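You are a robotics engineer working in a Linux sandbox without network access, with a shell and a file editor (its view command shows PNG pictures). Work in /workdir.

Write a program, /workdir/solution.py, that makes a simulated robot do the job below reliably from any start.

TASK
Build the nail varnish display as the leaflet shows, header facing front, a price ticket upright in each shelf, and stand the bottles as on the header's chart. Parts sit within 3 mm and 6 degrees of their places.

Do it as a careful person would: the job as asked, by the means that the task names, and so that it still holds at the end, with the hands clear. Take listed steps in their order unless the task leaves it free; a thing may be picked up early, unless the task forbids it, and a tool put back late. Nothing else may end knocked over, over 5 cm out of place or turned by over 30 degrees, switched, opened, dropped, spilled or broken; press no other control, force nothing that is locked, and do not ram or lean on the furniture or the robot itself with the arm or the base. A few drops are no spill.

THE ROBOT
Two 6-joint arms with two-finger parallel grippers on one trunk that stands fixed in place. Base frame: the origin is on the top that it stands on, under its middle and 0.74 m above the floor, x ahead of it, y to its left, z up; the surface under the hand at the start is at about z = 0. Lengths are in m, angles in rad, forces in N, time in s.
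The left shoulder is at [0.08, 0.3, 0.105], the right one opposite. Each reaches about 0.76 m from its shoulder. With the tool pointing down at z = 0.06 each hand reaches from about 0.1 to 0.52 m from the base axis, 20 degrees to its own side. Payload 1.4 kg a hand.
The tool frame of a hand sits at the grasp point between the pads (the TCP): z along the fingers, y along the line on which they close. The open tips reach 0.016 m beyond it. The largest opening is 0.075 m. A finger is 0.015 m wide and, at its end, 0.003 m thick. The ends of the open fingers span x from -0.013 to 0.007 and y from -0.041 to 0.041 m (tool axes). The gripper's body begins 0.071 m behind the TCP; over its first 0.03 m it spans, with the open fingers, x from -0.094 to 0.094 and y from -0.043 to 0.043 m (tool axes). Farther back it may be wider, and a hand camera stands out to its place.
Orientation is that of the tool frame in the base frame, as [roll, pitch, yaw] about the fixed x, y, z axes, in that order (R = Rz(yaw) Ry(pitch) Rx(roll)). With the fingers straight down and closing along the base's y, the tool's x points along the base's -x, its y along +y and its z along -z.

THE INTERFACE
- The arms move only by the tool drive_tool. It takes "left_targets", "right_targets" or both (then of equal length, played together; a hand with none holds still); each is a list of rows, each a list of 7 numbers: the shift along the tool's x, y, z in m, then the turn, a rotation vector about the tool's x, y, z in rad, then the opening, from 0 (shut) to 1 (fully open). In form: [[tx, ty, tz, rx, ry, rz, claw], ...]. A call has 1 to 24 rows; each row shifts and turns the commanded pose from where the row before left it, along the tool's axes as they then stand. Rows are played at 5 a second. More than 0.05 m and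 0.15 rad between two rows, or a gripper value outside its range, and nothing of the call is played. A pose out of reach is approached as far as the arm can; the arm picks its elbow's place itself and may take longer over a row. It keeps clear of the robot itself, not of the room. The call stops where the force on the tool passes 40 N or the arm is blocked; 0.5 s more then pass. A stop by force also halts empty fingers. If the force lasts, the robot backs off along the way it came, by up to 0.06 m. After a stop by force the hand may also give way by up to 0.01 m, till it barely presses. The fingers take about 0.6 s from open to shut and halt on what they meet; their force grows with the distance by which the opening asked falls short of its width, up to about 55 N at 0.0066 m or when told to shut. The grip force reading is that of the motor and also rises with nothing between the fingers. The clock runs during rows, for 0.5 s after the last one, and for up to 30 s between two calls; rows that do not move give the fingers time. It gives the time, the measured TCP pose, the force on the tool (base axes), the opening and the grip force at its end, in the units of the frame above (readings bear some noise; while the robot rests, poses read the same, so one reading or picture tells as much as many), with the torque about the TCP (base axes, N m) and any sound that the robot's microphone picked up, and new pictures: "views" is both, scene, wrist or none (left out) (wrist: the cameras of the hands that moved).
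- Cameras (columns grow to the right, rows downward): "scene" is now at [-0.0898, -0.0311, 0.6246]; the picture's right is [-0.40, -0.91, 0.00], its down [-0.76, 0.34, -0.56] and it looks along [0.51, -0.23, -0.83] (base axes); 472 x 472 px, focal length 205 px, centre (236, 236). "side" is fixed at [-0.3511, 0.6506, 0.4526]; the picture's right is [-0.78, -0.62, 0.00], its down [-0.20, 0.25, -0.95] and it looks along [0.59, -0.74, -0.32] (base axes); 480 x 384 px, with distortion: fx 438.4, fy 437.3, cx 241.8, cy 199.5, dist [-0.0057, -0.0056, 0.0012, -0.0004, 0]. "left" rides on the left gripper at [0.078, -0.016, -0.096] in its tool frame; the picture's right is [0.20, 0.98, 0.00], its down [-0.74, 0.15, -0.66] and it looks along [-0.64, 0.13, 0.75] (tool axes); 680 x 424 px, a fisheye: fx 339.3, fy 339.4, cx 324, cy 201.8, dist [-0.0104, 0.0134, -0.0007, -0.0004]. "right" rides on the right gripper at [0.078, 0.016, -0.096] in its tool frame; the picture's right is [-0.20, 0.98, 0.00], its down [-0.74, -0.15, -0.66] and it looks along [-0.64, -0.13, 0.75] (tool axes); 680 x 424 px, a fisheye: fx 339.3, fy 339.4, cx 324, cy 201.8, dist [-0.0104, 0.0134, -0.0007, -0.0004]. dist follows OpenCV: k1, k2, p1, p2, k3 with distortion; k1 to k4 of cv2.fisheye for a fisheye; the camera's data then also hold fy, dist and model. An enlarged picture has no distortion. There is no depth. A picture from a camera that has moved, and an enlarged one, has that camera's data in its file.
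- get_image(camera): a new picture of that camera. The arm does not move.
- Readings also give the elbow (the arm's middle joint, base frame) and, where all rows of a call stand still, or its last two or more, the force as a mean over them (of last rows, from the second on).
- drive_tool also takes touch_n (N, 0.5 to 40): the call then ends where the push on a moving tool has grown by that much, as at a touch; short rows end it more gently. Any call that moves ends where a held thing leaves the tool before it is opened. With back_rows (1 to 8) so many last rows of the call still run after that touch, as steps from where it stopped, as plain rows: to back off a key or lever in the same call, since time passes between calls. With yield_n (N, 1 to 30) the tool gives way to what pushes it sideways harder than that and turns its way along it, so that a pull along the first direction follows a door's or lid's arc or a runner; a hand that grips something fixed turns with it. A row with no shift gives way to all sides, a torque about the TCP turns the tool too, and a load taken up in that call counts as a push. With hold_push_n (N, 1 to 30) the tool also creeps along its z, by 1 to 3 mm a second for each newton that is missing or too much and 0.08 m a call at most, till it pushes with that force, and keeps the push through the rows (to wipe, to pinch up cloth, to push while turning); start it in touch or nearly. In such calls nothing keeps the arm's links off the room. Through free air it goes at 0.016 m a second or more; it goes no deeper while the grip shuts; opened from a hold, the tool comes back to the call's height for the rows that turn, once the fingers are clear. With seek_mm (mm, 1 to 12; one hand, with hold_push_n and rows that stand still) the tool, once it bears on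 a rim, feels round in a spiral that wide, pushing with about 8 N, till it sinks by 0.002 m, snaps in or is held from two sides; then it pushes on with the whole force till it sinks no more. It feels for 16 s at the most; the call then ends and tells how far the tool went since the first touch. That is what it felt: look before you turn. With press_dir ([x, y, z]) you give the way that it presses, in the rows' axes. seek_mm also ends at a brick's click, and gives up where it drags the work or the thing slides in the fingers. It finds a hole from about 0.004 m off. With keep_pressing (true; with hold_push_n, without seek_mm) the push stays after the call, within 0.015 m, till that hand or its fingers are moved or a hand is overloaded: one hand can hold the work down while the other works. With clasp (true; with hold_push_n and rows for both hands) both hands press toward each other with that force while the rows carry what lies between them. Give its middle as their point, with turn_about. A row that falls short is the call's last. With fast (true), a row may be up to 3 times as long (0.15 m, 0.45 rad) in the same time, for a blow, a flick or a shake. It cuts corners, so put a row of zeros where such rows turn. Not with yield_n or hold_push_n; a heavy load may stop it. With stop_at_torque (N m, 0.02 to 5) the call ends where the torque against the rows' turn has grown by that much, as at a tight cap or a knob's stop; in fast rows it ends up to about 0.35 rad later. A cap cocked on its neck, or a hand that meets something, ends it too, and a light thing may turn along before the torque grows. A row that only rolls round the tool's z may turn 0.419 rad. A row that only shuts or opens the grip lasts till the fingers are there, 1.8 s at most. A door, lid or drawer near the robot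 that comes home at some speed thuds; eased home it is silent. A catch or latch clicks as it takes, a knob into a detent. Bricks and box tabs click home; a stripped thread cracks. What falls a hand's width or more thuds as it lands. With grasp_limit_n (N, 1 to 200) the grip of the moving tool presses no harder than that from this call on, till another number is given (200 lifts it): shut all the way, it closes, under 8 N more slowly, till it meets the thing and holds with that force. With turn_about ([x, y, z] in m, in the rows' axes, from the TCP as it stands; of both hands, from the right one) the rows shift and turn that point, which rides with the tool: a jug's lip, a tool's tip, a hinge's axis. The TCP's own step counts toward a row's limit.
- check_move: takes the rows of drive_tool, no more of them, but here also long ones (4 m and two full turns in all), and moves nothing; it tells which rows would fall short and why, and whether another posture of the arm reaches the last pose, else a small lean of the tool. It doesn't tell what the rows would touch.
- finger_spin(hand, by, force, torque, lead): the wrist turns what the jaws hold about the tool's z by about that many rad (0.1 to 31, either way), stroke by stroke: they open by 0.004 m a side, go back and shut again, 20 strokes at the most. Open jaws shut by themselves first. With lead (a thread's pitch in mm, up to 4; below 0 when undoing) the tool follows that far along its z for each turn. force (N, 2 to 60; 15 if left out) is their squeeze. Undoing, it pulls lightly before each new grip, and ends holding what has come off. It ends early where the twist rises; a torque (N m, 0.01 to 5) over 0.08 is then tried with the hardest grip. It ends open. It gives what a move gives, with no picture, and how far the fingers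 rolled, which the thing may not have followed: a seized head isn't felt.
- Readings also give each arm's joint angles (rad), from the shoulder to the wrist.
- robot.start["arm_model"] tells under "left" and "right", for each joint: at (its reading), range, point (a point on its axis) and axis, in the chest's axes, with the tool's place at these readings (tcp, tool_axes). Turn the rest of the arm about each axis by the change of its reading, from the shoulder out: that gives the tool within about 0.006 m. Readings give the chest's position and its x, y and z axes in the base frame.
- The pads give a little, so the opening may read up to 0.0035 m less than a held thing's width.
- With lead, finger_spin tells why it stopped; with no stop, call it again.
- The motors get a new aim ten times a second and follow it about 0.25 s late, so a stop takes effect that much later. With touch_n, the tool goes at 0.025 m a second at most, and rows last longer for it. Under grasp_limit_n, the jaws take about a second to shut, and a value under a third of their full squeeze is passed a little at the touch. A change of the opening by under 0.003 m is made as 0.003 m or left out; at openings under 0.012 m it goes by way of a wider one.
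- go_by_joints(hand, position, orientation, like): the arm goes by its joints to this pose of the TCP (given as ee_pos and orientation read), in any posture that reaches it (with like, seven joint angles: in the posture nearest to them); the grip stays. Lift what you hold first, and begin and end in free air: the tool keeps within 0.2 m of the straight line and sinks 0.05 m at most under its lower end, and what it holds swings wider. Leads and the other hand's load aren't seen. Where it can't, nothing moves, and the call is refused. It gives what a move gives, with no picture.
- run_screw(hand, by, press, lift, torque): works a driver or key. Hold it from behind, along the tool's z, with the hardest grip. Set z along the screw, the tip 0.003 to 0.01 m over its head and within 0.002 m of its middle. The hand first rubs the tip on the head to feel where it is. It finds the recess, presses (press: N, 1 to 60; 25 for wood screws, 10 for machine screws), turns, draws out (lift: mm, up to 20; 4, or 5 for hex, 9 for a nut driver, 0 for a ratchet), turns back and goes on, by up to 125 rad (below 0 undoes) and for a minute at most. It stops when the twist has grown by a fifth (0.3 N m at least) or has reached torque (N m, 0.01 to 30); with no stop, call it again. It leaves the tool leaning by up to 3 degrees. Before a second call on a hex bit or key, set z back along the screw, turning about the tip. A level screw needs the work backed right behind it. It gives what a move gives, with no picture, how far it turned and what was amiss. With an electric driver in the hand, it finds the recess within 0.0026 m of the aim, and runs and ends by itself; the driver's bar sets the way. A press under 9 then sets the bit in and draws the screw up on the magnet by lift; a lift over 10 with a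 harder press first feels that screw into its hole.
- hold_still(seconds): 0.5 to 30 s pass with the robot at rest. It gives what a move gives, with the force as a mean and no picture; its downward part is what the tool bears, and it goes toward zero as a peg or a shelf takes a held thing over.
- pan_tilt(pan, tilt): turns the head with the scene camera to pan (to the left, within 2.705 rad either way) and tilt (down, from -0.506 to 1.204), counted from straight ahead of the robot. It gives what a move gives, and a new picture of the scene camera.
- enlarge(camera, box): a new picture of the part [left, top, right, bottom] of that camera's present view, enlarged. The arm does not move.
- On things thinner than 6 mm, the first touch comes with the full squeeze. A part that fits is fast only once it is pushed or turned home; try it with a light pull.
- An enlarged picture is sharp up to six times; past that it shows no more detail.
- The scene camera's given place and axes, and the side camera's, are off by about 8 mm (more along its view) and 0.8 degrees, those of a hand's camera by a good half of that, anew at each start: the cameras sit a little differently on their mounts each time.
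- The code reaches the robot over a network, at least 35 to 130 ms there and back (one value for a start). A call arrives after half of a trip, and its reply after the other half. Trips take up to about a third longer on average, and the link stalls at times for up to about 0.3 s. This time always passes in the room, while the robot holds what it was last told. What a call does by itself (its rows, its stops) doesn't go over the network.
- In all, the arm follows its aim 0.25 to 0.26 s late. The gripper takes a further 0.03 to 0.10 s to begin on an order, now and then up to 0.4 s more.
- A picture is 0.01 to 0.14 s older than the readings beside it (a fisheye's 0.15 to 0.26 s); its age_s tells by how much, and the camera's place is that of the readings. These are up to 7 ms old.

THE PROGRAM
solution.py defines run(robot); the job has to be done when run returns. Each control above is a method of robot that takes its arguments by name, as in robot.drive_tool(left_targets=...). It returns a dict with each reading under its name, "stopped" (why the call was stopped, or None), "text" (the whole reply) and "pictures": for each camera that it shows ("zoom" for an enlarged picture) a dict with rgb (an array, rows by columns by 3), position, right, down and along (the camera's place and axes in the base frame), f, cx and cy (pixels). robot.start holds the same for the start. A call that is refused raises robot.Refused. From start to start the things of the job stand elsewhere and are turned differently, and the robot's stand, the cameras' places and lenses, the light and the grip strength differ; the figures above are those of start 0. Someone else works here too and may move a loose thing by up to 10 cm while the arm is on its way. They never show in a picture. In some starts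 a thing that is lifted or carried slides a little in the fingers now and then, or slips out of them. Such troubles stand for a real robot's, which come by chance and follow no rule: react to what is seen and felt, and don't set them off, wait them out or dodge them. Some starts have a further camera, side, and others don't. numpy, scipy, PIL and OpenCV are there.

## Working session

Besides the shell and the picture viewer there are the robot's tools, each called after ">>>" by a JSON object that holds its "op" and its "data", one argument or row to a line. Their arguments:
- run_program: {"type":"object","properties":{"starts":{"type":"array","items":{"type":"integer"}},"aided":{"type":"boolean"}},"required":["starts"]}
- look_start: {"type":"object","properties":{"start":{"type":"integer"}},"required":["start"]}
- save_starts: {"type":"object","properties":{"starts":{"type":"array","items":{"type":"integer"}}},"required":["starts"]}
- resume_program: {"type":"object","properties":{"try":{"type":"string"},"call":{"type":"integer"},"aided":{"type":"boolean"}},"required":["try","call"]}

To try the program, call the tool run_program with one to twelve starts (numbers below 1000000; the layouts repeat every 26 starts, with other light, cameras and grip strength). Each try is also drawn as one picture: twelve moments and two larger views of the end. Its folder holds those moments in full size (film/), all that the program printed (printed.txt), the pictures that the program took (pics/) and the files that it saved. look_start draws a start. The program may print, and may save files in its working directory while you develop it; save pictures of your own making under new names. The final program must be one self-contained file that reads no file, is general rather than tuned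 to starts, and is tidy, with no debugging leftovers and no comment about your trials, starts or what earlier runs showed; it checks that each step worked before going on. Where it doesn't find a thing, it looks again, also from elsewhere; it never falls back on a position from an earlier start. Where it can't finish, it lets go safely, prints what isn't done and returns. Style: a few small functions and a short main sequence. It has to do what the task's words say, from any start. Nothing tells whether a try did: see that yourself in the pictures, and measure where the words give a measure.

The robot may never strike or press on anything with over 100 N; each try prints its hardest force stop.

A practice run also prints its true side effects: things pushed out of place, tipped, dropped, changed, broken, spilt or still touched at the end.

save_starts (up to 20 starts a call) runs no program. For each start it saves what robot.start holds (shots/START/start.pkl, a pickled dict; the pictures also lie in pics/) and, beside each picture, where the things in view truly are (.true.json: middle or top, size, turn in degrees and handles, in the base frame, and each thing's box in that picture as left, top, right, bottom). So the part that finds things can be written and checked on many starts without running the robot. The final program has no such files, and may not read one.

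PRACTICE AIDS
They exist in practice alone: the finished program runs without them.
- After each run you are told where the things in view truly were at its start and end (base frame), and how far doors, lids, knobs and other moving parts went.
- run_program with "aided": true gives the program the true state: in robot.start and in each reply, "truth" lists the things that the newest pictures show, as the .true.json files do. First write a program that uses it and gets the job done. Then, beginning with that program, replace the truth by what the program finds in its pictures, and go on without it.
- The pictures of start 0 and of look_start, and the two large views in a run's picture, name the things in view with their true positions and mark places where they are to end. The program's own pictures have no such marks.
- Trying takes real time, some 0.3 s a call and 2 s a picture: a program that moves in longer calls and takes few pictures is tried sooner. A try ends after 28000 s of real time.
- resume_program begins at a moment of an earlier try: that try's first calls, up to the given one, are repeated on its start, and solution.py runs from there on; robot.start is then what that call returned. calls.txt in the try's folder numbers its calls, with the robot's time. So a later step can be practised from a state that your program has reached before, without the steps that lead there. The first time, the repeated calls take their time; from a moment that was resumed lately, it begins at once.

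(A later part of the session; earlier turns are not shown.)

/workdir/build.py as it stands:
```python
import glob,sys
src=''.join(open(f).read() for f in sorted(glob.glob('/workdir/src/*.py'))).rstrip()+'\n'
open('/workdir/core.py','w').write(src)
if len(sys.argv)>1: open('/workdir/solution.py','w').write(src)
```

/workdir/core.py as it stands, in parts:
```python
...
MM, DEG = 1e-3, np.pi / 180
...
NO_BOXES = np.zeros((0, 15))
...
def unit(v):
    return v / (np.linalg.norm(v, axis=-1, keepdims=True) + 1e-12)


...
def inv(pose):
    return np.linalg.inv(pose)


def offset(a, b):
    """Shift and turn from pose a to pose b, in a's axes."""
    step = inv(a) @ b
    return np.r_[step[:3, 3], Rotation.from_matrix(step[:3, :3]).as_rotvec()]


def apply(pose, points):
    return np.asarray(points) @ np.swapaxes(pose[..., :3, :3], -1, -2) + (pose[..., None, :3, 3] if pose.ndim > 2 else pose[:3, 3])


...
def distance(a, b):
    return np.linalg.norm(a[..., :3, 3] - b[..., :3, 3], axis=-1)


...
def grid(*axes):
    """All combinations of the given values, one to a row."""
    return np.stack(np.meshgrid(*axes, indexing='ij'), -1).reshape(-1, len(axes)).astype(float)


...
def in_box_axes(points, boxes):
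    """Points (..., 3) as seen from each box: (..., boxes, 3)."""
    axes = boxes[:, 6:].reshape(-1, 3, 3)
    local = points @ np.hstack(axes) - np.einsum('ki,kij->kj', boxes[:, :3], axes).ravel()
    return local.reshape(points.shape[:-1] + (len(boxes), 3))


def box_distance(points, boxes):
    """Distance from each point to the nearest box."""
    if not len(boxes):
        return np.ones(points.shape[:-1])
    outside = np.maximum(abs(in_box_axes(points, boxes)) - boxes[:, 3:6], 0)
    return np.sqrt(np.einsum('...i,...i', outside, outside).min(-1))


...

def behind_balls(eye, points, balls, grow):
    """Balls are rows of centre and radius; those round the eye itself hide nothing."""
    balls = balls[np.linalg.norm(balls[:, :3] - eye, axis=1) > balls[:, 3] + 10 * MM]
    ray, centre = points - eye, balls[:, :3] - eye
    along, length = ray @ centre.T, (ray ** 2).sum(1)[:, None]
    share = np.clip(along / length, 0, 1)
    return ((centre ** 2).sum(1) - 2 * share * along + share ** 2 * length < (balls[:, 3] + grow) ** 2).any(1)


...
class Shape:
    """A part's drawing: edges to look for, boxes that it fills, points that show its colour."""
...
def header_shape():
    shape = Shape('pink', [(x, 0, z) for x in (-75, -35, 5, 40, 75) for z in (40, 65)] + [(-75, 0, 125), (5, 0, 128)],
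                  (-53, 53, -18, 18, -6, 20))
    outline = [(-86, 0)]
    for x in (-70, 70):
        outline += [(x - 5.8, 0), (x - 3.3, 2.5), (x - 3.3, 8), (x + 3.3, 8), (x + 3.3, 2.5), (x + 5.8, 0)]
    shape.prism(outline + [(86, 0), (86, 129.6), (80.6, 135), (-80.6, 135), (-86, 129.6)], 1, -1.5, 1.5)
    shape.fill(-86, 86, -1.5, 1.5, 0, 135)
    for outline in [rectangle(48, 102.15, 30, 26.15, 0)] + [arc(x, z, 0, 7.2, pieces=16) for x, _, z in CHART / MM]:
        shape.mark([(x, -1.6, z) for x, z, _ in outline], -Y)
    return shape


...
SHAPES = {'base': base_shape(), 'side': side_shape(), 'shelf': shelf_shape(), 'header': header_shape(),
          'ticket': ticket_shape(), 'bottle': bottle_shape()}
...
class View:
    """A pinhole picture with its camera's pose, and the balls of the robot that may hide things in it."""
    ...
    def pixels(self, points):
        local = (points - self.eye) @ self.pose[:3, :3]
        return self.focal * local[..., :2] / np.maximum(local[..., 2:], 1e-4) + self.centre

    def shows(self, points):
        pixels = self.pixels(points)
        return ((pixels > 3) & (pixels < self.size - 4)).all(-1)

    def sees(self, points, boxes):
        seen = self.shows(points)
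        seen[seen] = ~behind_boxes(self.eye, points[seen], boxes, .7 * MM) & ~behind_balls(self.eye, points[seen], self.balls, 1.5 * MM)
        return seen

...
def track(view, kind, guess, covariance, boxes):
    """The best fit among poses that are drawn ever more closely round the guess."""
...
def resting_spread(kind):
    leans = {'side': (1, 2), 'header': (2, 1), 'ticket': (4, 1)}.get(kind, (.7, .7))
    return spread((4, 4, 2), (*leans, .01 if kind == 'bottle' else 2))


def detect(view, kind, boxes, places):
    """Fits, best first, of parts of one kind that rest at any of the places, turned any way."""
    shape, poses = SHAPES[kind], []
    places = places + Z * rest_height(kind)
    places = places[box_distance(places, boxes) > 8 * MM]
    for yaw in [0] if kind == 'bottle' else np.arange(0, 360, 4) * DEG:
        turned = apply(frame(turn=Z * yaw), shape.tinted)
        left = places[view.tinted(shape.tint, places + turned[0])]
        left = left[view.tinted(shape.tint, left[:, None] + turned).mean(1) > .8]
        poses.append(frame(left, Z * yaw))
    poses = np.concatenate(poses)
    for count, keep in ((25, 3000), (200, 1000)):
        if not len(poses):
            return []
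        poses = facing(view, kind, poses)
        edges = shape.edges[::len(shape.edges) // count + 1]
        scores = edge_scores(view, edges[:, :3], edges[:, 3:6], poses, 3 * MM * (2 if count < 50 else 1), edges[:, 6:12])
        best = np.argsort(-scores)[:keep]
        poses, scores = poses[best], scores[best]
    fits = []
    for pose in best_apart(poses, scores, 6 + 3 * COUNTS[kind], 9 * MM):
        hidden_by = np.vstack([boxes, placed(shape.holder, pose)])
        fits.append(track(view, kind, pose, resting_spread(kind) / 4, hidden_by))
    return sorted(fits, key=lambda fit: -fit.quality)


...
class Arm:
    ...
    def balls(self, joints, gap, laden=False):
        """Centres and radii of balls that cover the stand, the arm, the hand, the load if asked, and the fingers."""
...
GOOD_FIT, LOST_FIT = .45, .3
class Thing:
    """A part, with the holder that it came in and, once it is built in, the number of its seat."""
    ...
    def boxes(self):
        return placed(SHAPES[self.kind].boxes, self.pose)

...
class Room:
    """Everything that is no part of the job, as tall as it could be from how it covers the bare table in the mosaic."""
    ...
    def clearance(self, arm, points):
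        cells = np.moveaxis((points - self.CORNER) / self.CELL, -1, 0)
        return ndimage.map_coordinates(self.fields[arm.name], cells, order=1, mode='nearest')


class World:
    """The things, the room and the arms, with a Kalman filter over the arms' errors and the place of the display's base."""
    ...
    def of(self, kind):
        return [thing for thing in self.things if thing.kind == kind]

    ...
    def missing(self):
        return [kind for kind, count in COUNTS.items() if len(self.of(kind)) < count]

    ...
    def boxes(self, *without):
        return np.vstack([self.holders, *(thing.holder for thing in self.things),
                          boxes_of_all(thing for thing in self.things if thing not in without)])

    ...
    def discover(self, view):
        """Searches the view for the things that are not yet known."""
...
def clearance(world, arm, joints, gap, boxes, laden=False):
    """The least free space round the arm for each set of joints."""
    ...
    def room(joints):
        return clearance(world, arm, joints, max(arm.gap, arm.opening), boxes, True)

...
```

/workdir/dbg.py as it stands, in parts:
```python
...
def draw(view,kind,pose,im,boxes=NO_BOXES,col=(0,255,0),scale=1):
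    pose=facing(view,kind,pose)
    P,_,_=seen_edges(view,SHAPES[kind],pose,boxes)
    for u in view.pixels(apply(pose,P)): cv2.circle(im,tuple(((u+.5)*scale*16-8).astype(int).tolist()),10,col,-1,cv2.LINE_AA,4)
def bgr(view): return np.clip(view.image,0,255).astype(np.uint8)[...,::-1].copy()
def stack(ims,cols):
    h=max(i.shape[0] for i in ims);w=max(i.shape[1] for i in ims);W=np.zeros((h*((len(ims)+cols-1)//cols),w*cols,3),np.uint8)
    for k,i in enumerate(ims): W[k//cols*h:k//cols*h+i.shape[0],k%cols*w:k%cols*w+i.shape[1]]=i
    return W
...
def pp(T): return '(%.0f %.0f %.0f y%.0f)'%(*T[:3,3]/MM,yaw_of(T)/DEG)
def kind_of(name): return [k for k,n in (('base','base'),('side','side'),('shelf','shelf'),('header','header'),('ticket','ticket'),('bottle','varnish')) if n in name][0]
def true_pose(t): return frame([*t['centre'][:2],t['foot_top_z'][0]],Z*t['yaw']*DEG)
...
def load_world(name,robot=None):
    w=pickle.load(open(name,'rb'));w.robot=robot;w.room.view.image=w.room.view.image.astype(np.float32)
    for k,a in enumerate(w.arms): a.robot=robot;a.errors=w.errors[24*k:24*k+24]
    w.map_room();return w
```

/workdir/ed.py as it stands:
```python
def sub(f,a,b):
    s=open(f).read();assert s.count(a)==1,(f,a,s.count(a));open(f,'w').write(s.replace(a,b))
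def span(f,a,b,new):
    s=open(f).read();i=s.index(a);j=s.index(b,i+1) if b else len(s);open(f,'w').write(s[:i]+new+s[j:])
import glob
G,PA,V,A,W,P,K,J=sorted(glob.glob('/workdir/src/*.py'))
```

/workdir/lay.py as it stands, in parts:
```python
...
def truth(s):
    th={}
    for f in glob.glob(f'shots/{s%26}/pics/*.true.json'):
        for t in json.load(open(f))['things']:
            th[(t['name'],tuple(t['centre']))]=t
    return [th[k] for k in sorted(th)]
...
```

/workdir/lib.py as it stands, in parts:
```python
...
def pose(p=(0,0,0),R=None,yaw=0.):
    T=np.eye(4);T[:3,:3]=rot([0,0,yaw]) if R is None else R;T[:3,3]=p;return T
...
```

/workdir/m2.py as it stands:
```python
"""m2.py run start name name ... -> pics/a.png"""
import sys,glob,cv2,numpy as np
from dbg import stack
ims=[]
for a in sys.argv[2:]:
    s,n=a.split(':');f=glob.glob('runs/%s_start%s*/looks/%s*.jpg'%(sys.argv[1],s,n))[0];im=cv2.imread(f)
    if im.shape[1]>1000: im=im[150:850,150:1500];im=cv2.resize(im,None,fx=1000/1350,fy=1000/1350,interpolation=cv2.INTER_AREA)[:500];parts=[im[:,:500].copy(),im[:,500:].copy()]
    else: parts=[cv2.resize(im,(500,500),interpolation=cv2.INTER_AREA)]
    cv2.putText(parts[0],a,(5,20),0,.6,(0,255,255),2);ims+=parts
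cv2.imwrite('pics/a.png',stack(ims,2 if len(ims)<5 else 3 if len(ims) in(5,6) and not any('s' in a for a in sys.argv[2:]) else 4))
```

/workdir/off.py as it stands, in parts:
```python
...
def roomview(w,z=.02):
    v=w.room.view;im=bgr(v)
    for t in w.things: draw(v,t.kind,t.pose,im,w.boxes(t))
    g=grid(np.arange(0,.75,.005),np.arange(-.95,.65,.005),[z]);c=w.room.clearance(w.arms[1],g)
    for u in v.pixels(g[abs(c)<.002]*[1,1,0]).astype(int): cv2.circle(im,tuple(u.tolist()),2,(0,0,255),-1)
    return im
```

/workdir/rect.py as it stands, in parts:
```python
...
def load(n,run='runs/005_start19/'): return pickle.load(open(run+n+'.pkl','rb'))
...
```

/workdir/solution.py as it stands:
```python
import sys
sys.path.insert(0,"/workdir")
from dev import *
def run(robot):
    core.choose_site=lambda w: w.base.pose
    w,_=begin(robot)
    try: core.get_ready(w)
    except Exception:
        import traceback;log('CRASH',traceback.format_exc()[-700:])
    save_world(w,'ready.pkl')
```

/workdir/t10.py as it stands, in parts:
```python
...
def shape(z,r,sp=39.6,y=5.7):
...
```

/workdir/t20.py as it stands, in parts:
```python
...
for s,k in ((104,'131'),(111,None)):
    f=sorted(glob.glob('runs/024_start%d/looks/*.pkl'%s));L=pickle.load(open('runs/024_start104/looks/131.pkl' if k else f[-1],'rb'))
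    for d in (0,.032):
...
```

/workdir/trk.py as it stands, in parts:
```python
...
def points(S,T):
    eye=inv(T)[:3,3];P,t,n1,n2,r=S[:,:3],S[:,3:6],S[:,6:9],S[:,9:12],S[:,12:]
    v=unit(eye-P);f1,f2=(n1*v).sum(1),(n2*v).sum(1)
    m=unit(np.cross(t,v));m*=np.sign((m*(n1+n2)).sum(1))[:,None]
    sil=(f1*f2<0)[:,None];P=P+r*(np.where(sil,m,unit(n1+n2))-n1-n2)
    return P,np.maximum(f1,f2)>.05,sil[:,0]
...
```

View /workdir/pics/a.png

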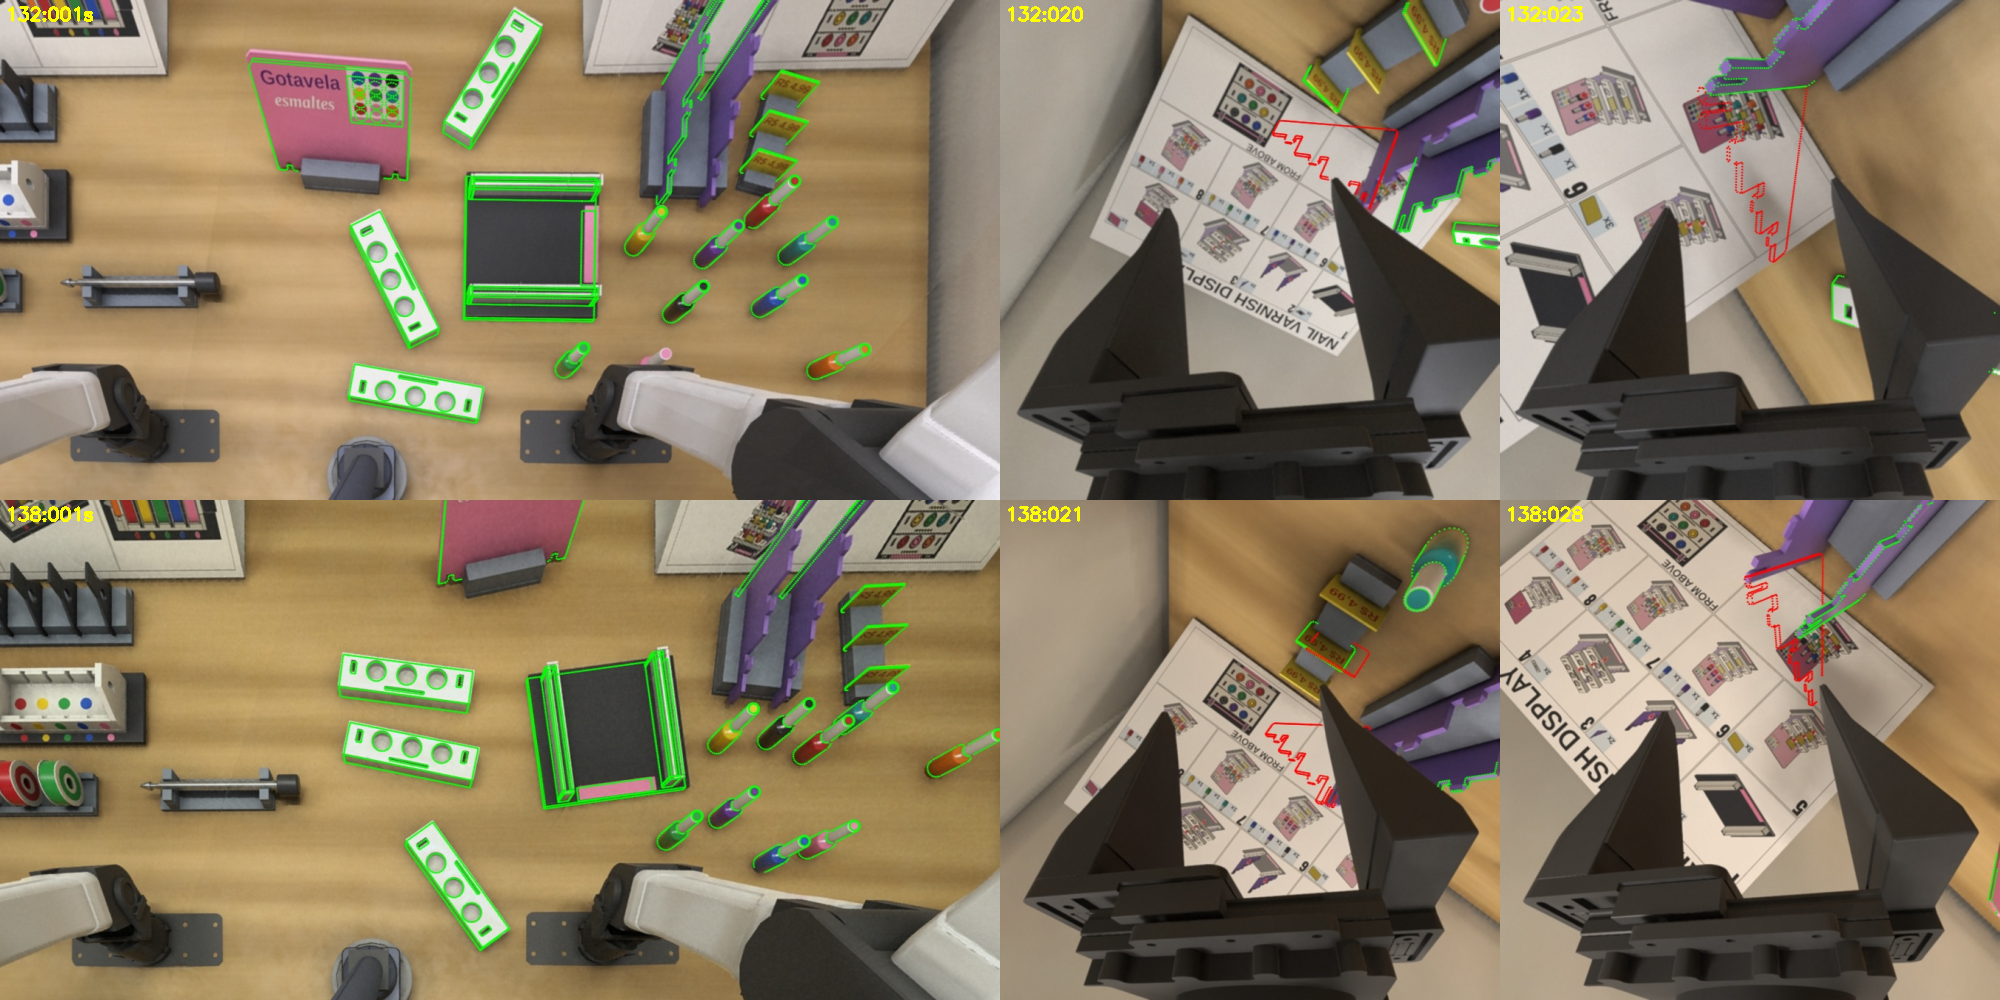

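```bash
cd /workdir && cat > bench.py <<'E'
"""survey detection against truth: bench.py [-v] [starts]"""
from dbg import *
from lay import truth
from types import SimpleNamespace as NS
def worlds():
    out={}
    for d in sorted(glob.glob('runs/024_*')+glob.glob('runs/02[6-9]_*')+glob.glob('runs/0[3-9]*')):
        f=glob.glob(d+'/ready.pkl') or sorted(glob.glob(d+'/w*.pkl'),key=lambda f:int(f.split('/w')[-1][:-4]))
        if f: out[int(d.split('start')[-1])]=f[0]
    return out
def true_things(s,w):
    T=[(kind_of(t['name']),true_pose(t)) for t in truth(s)];A=[];B=[]
    for k,p in T:
        c=[o for o in w.of(k) if distance(o.pose,p)<.03]
        if c: A.append(p[:2,3]);B.append(min(c,key=lambda o:distance(o.pose,p)).pose[:2,3])
    M=cv2.estimateAffinePartial2D(np.array(A),np.array(B),method=cv2.LMEDS)[0]
    for k,p in T: p[:2,3]=M[:,:2]@p[:2,3]+M[:,2]
    return T
def err(k,pose,T):
    c=[p for kk,p in T if kk==k];p=min(c,key=lambda p:distance(p,pose));a=abs(offset(p,pose)[5])/DEG
    return distance(p,pose)/MM,0 if k=='bottle' else min(a,180-a) if k=='ticket' else a
def fresh(f):
    old=pickle.load(open(f,'rb'));v=old.room.view;v.image=v.image.astype(np.float32);v.pose=v.pose@inv(old.scene_error)
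    w=World(NS(start=pickle.load(open('shots/0/start.pkl','rb'))));w.room=Room(v);return w,v
if __name__=='__main__':
  sel=[int(a) for a in sys.argv[1:] if a.isdigit()]
  for s,f in worlds().items():
    if sel and s not in sel: continue
    w,v=fresh(f);t0=time.time();_d=core.detect;L=[]
    def det(view,kind,*a): r=_d(view,kind,*a);L.append((kind,r));return r
    core.detect=det;w.discover(v);core.detect=_d;T=true_things(s,w)
    print(s,'%.0fs'%(time.time()-t0),'missing',w.missing(),'wrong',[(t.kind,pp(t.pose),'%.0f/%.0f'%err(t.kind,t.pose,T)) for t in w.things if t.kind!='bottle' and (err(t.kind,t.pose,T)[0]>7 or err(t.kind,t.pose,T)[1]>8)],flush=True)
    if '-v' in sys.argv:
        for k,r in L:
            if k in sys.argv: print('   ',k,' '.join('%.2f/%.2f[%.0f,%.0f]'%(f.quality,f.seen,*err(k,f.pose,T)) for f in r[:9]))
E
OMP_NUM_THREADS=1 python3 bench.py -v side 2>&1 | cut -c1-260
```

```text
104 18s missing [] wrong []
    side 0.53/0.84[1,1] 0.50/0.84[2,1] 0.47/1.00[126,142] 0.37/0.81[115,139] 0.36/1.00[109,138] 0.30/1.00[105,142] 0.28/1.00[100,142] 0.25/0.81[117,150] 0.25/1.00[97,142]
107 16s missing [] wrong [('side', '(443 -61 6 y84)', '8/179')]
    side 0.62/0.84[1,1] 0.61/1.00[8,179] 0.61/1.00[17,179] 0.59/1.00[1,179] 0.58/1.00[6,1] 0.57/1.00[9,179] 0.57/1.00[31,178] 0.48/1.00[116,174] 0.46/1.00[107,173]
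108 20s missing [] wrong [('header', '(578 -52 6 y-72)', '9/0')]
    side 0.64/0.84[1,1] 0.62/0.84[0,1] 0.54/1.00[130,154] 0.53/1.00[120,154] 0.52/1.00[125,158] 0.51/1.00[114,158] 0.50/1.00[109,154] 0.48/1.00[104,158] 0.45/1.00[95,154]
111 17s missing [] wrong []
    side 0.63/0.84[1,0] 0.61/0.84[1,0] 0.50/1.00[108,158] 0.48/1.00[117,158] 0.47/1.00[118,154] 0.47/1.00[93,158] 0.44/1.00[105,153] 0.41/1.00[95,153] 0.41/1.00[80,158]
117 17s missing ['bottle'] wrong []
    side 0.55/0.84[1,1] 0.52/0.84[1,1] 0.48/1.00[108,149] 0.47/1.00[95,149] 0.42/1.00[83,149] 0.39/1.00[75,149] 0.34/1.00[111,154] 0.33/1.00[64,149] 0.32/1.00[102,154]
123 17s missing [] wrong []
    side 0.62/0.84[1,1] 0.61/0.84[1,1] 0.51/0.84[13,1] 0.47/1.00[75,176] 0.46/1.00[57,176] 0.44/1.00[13,176] 0.44/1.00[87,176] 0.44/1.00[41,176] 0.42/0.81[107,173]
132 20s missing ['bottle'] wrong [('side', '(568 -478 6 y56)', '129/148')]
    side 0.58/1.00[129,148] 0.57/1.00[134,149] 0.55/1.00[122,148] 0.54/1.00[114,148] 0.53/0.84[1,0] 0.41/1.00[112,152] 0.39/1.00[134,152] 0.33/1.00[125,152] 0.29/1.00[117,147]
135 18s missing [] wrong []
    side 0.57/0.84[1,0] 0.54/0.84[1,0] 0.54/0.84[3,0] 0.47/1.00[110,158] 0.47/1.00[121,158] 0.43/1.00[97,158] 0.38/1.00[122,165] 0.36/1.00[87,158] 0.32/0.82[94,167]
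136 16s missing [] wrong []
    side 0.62/0.84[1,1] 0.59/0.84[1,1] 0.59/0.84[3,1] 0.51/1.00[117,161] 0.51/1.00[107,161] 0.49/1.00[114,166] 0.47/1.00[97,161] 0.46/1.00[105,166] 0.45/1.00[110,161]
138 18s missing [] wrong [('side', '(571 -597 6 y51)', '139/148'), ('side', '(578 -535 6 y55)', '137/152')]
    side 0.59/1.00[139,148] 0.57/1.00[137,152] 0.56/1.00[126,152] 0.56/1.00[129,148] 0.54/1.00[116,152] 0.54/1.00[117,148] 0.53/1.00[144,152] 0.51/1.00[103,148] 0.49/1.00[93,148]
139 18s missing [] wrong []
    side 0.66/0.84[2,0] 0.63/0.84[1,0] 0.32/1.00[110,137] 0.32/1.00[95,138] 0.31/1.00[118,137] 0.28/1.00[100,137] 0.27/0.82[109,144] 0.27/1.00[93,139] 0.26/1.00[99,137]
140 16s missing ['side'] wrong []
    side 0.55/0.84[1,1] 0.41/1.00[103,164] 0.41/0.85[106,170] 0.38/0.84[8,2] 0.34/0.81[112,168] 0.33/1.00[50,170] 0.32/1.00[9,171] 0.31/0.82[98,172] 0.31/1.00[35,171]
141 18s missing ['bottle'] wrong []
    side 0.63/0.84[0,0] 0.60/0.84[0,0] 0.50/1.00[116,151] 0.30/1.00[111,148] 0.27/1.00[108,145] 0.25/1.00[123,148] 0.25/1.00[107,149] 0.24/1.00[98,150] 0.08/1.00[100,146]
142 13s missing [] wrong [('header', '(571 246 6 y128)', '3/180')]
    side 0.56/0.84[1,0] 0.55/0.84[3,0] 0.53/0.84[4,0] 0.48/0.84[1,0] 0.27/0.81[104,162] 0.24/0.82[68,166] 0.24/0.82[82,164] 0.21/0.82[96,167] 0.21/1.00[9,161]
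144 13s missing ['bottle'] wrong []
    side 0.54/0.84[1,1] 0.53/0.84[1,1] 0.37/0.84[8,0] 0.35/1.00[118,142] 0.34/1.00[109,142] 0.31/1.00[92,142] 0.30/1.00[101,142] 0.28/1.00[83,142] 0.28/0.84[6,5]
```

```bash
cd /workdir && cat > /tmp/e.py <<'E'
import sys;sys.path.insert(0,'/workdir')
from ed import *
sub(PA,"""    shape = Shape('pink', [(x, 0, z) for x in (-75, -35, 5, 40, 75) for z in (40, 65)] + [(-75, 0, 125), (5, 0, 128)],
                  (-53, 53, -18, 18, -6, 20))""","""    shape = Shape('pink', [*grid((-75, -35, 5, 40, 75), [0], (40, 65)), *grid((-75, -57, -39, -21), [0], (79, 127))],
                  (-53, 53, -18, 18, -6, 20))""")
sub(V,"""def detect(view, kind, boxes, places):""",'''def breadth(view, kind, poses):
    """How large a part looks from the camera, as a share of its largest face: little where it is seen edge-on."""
    size = np.ptp(SHAPES[kind].edges[:, :3], axis=0)
    return abs(unit((inv(poses) @ np.r_[view.eye, 1])[..., :3] - Z * size[2] / 2)) @ (size.min() / size)


def detect(view, kind, boxes, places):''')
sub(V,"""        best = np.argsort(-scores)[:keep]
""","""        scores *= breadth(view, kind, poses) ** .15
        best = np.argsort(-scores)[:keep]
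""")
sub(V,"key=lambda fit: -fit.quality)","key=lambda fit: -fit.quality * breadth(view, kind, fit.pose) ** .15)")
sub(G,'''    outside = np.maximum(abs(in_box_axes(points, boxes)) - boxes[:, 3:6], 0)
''','''    if points.size * len(boxes) > 3e6:
        return np.concatenate([box_distance(some, boxes) for some in np.array_split(points, 2)]) if len(points) > 1 else box_distance(points[0], boxes)[None]
    outside = np.maximum(abs(in_box_axes(points, boxes)) - boxes[:, 3:6], 0)
''') if 0 else 0
span(G,"def box_distance(","def behind_balls(",'''def in_batches(function, points):
    """Applies a function to many points, some thousands at a time."""
    flat = points.reshape(-1, 3)
    return np.concatenate([function(some) for some in np.array_split(flat, len(flat) // 3000 + 1)]).reshape(points.shape[:-1])


def box_distance(points, boxes):
    """Distance from each point to the nearest box."""
    def measure(some):
        outside = np.maximum(abs(in_box_axes(some, boxes)) - boxes[:, 3:6], 0)
        return np.sqrt(np.einsum('...i,...i', outside, outside).min(-1))

    return in_batches(measure, points) if len(boxes) else np.ones(points.shape[:-1])


def behind_boxes(eye, points, boxes, grow):
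    def hidden(some):
        start, half = in_box_axes(eye, boxes), boxes[:, 3:6] + grow
        ray = in_box_axes(some, boxes) - start + 1e-12
        a, b = (-half - start) / ray, (half - start) / ray
        enter, leave = np.minimum(a, b).max(-1), np.maximum(a, b).min(-1)
        return ((enter < leave) & (enter < 1) & (leave > 0)).any(1)

    return in_batches(hidden, points) if len(boxes) else np.zeros(points.shape[:-1], bool)


''')
E
python3 /tmp/e.py; python3 build.py; cat > bench2.py <<'E'
"""wrist tracking from the truth"""
from bench import *
import collections
Q=collections.defaultdict(list);bad=[]
for s,f in worlds().items():
    if s<130: continue
    w=pickle.load(open(f,'rb'));T=true_things(s,w);T+=[('bottle',o.pose) for o in w.of('bottle') if err('bottle',o.pose,T)[0]>15]
    things=[Thing(k,p,np.zeros(3)) for k,p in T];w.things=things
    for g in sorted(glob.glob(os.path.dirname(f)+'/looks/*.pkl'))[3:30]:
        L=pickle.load(open(g,'rb'));lens=np.diag([L['focal']]*2+[1.]);lens[:2,2]=L['centre'];v=View(cv2.imdecode(L['rgb'],1),L['pose'],lens,L['balls'])
        for t in things:
            if t.kind in sys.argv and v.shows(t.pose[None,:3,3])[0]:
                fit=track(v,t.kind,t.pose,resting_spread(t.kind),w.boxes(t))
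                if fit.seen>.5:
                    d=distance(fit.pose,t.pose)/MM;Q[t.kind].append(fit.quality)
                    if fit.quality<GOOD_FIT or d>10:
                        im=bgr(v);draw(v,t.kind,fit.pose,im,w.boxes(t));c=np.clip(v.pixels(apply(t.pose,SHAPES[t.kind].balls[:,:3])).mean(0).astype(int),110,570)
                        im=im[c[1]-110:c[1]+110,c[0]-110:c[0]+110].copy();cv2.putText(im,'%d:%s %.2f %.0f b%.2f'%(s,g[-7:-4],fit.quality,d,breadth(v,t.kind,t.pose)),(2,14),0,.5,(0,255,255),1);bad.append((fit.quality,im))
for k in Q: print(k,len(Q[k]),np.percentile(Q[k],[0,5,25,50,75]))
bad.sort(key=lambda b:b[0]);print(len(bad));cv2.imwrite('pics/a.png',stack([b[1] for b in bad[::len(bad)//32+1]],8))
E
(OMP_NUM_THREADS=1 /usr/bin/time -f %MkB python3 bench.py 2>&1 | cut -c1-200) & OMP_NUM_THREADS=1 python3 bench2.py side header ticket shelf; wait
```

```text
bash: line 241: /usr/bin/time: No such file or directory
header 38 [0.208 0.431 0.725 0.799 0.82 ]
side 179 [0.339 0.451 0.518 0.558 0.597]
shelf 111 [0.561 0.634 0.734 0.8   0.848]
ticket 193 [0.123 0.431 0.594 0.666 0.73 ]
23
```

View /workdir/pics/a.png

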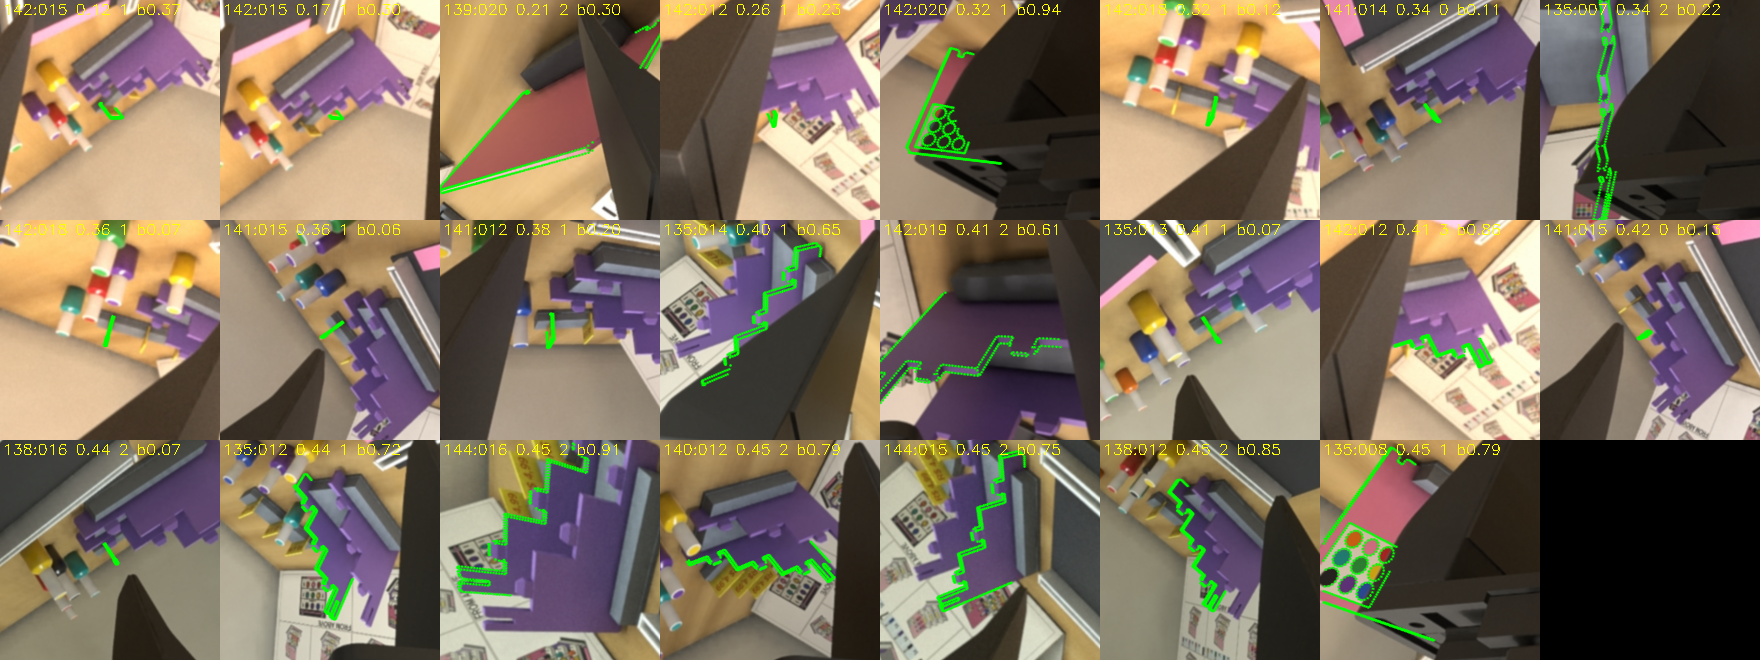

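```bash
cd /workdir && cat > t24.py <<'E'
from dbg import *
ims=[]
for g in ('runs/026_start142/looks/020.pkl','runs/026_start135/looks/007.pkl','runs/024_start123/looks/048.pkl'):
    L=pickle.load(open(g,'rb'));lens=np.diag([L['focal']]*2+[1.]);lens[:2,2]=L['centre'];v=View(cv2.imdecode(L['rgb'],1),L['pose'],lens,L['balls'])
    px=grid(np.arange(0,680,2),np.arange(0,680,2));P=apply(v.pose,np.c_[(px-v.centre)/v.focal,np.ones(len(px))]*.3)
    m=(~v.sees(P,NO_BOXES)).reshape(340,340).T.astype(np.uint8);im=(255*(bgr(v)/255.)**.6).astype(np.uint8)
    c,_=cv2.findContours(cv2.resize(m,(680,680),interpolation=cv2.INTER_NEAREST),cv2.RETR_LIST,cv2.CHAIN_APPROX_NONE);cv2.drawContours(im,c,-1,(0,255,0),1)
    for k,p,q,*_ in L['fits']:
        if k=='header': draw(v,k,p,im,NO_BOXES,(255,0,0))
    ims.append(cv2.resize(im,(560,560),interpolation=cv2.INTER_AREA))
cv2.imwrite('pics/a.png',stack(ims,3))
E
python3 t24.py; OMP_NUM_THREADS=1 python3 bench.py 2>&1 | cut -c1-200
```

```text
104 18s missing [] wrong []
107 16s missing [] wrong [('side', '(452 -62 6 y84)', '17/179')]
108 19s missing [] wrong [('header', '(578 -52 6 y-72)', '9/0')]
111 17s missing [] wrong []
117 16s missing ['bottle'] wrong []
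123 16s missing [] wrong []
132 18s missing ['bottle'] wrong []
135 17s missing [] wrong []
136 16s missing [] wrong []
138 19s missing [] wrong [('header', '(560 -173 6 y101)', '4/179')]
139 20s missing [] wrong []
140 15s missing [] wrong []
141 20s missing ['bottle'] wrong []
142 16s missing [] wrong []
144 17s missing ['bottle'] wrong []
```

View /workdir/pics/a.png

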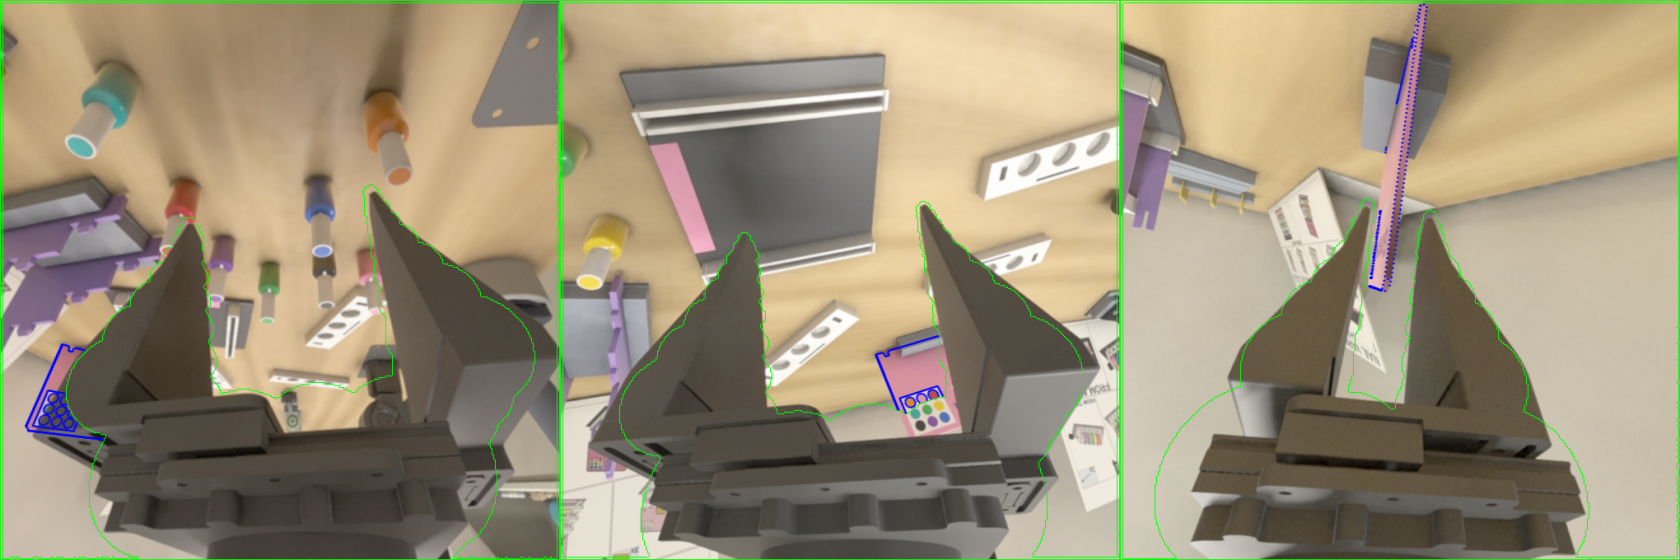

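```bash
cd /workdir && cat > t25.py <<'E'
from bench import *
for s in map(int,sys.argv[1:]):
    print(s);last=set()
    for g in sorted(glob.glob('runs/026_start%d/looks/*.pkl'%s)):
        L=pickle.load(open(g,'rb'));now=[(k,p) for k,p,_ in L['pre']['things']]
        if last:
            d=['+'+k[:2]+pp(p) for k,p in now if not any(k==k2 and distance(p,p2)<.012 for k2,p2 in last)]+['-'+k[:2]+pp(p) for k,p in last if not any(k==k2 and distance(p,p2)<.012 for k2,p2 in now)]
            if d: print('  before',g[-7:-4],*d)
        last=now
    print('  end',g[-7:-4],pp(L['tool']))
E
python3 t25.py 132 141 144; python3 m2.py 026 144:001s 132:046 132:047;  tail -8 runs/026_start138/log.txt | head -1 | cut -c1-100
```

```text
132
  before 015 +ti(437 -516 6 y-88) +ti(420 -544 6 y-8) +bo(337 -489 0 y-156) -ti(453 -524 3 y72) -ti(505 -545 6 y-108)
  before 016 +si(560 -491 6 y43) -si(574 -482 6 y57)
  before 017 -si(560 -491 6 y43)
  before 018 +si(553 -489 6 y41) +ti(492 -537 6 y-96) +ti(496 -545 6 y-96) -bo(352 -517 1 y-137) -ti(437 -516 6 y-88) -ti(420 -544 6 y-8)
  before 019 +bo(142 -355 0 y-161) -bo(151 -261 0 y-133)
  before 021 -si(553 -489 6 y41)
  before 022 +si(574 -328 6 y135)
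  before 024 -si(574 -328 6 y135)
  before 027 +si(435 -436 6 y-92) +ti(445 -519 6 y-107)
  before 028 -si(435 -436 6 y-92)
  before 029 -ti(446 -519 6 y-106)
  before 030 +si(514 -509 6 y3) -ti(494 -536 6 y-100)
  before 031 +si(435 -440 6 y-92) +ti(493 -536 6 y76) +ti(445 -521 6 y75) -si(514 -509 6 y3)
  before 032 -si(435 -440 6 y-92)
  before 033 -ti(493 -533 6 y75)
  before 034 +si(436 -440 6 y-93) +ti(494 -537 6 y-105) -ti(446 -522 6 y75)
  before 035 +ti(446 -520 6 y72)
  before 036 -ti(494 -537 6 y-105)
  before 037 +ti(492 -537 6 y80)
  before 038 -ti(492 -537 6 y80)
  before 039 +ti(498 -533 6 y76)
  before 041 +bo(150 -258 0 y-163)
  before 042 -bo(150 -258 0 y-163)
  end 046 (171 -719 115 y-140)
141
  before 015 -ti(403 -568 6 y-76)
  before 016 +bo(664 -708 0 y-151)
  before 017 -bo(664 -708 0 y-151)
  before 018 +ti(400 -563 6 y104)
  before 023 +bo(137 -359 0 y-74)
  end 023 (203 -392 106 y-104)
144
  before 015 +bo(119 -665 0 y161)
  before 021 -sh(184 -155 -1 y-152)
  before 023 +bo(106 -491 0 y-40)
  before 043 +sh(570 -718 0 y5)
  before 044 -sh(570 -718 0 y5)
  before 046 +bo(207 -581 0 y-167) +bo(173 -404 0 y-166) -bo(296 -566 -0 y-143) -bo(254 -553 0 y-146)
  before 047 +bo(254 -552 0 y-107) +bo(297 -565 0 y-107) -bo(207 -581 0 y-167) -bo(173 -404 0 y-166)
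  before 048 -bo(254 -552 0 y-107)
  before 049 +bo(256 -551 0 y13)
  before 050 -bo(256 -551 0 y13)
  before 051 +bo(255 -551 0 y-166)
  end 057 (476 -675 157 y-123)
              ^^^^^^^^^^^^^^^^^^^^^^^^^^^^^^^^^^^^^^^^^Traceback (most recent call last):
  File "/workdir/m2.py", line 6, in <module>
    s,n=a.split(':');f=glob.glob('runs/%s_start%s*/looks/%s*.jpg'%(sys.argv[1],s,n))[0];im=cv2.imread(f)
                       ~~~~~~~~~~~~~~~~~~~~~~~~~~~~~~~~~~~~~~~~~~~~~~~~~~~~~~~~~~~~~^^^
IndexError: list index out of range
```

```bash
cd /workdir && cat > t26.py <<'E'
from off import *
ims=[]
for s in (132,138):
    w=load_world('runs/026_start%d/ready.pkl'%s);a=w.arms[1];c,r=a.balls(a.joints,a.gap);k=np.argmin(c[:,1]-r)
    print(s,np.round(a.joints/DEG),pp(a.tool),'rightmost',c[k],r[k],'room',np.min((w.room.clearance(a,c)-r)[STAND_BALLS:]),'force',a.force)
    im=roomview(w,.15)[250:900,1000:1600];ims.append(cv2.resize(im,(440,470)))
    f=sorted(glob.glob('runs/026_start%d/film/*'%s));print([os.path.basename(x) for x in f[-3:]]);im=cv2.imread(f[-3]);ims.append(cv2.resize(im,(470*im.shape[1]//im.shape[0],470)))
cv2.imwrite('pics/a.png',np.hstack(ims))
E
python3 t26.py
```

```text
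132 [-76.  17.  88.  66. -12. -99.] (90 -702 120 y-159) rightmost [ 0.123 -0.736  0.175] 0.013000000000000001 room 0.0796134768128395 force [-0.9  0.9 -0.3]
['09_266s.png', '10_329s.png', '11_375s.png']
138 [-75.  20.  60.  54. -14. -99.] (106 -821 304 y-169) rightmost [ 0.113 -0.858  0.323] 0.0015 room 0.16225687325000762 force [ 1.1 -0.6  1.2]
['09_387s.png', '10_494s.png', '11_582s.png']
```

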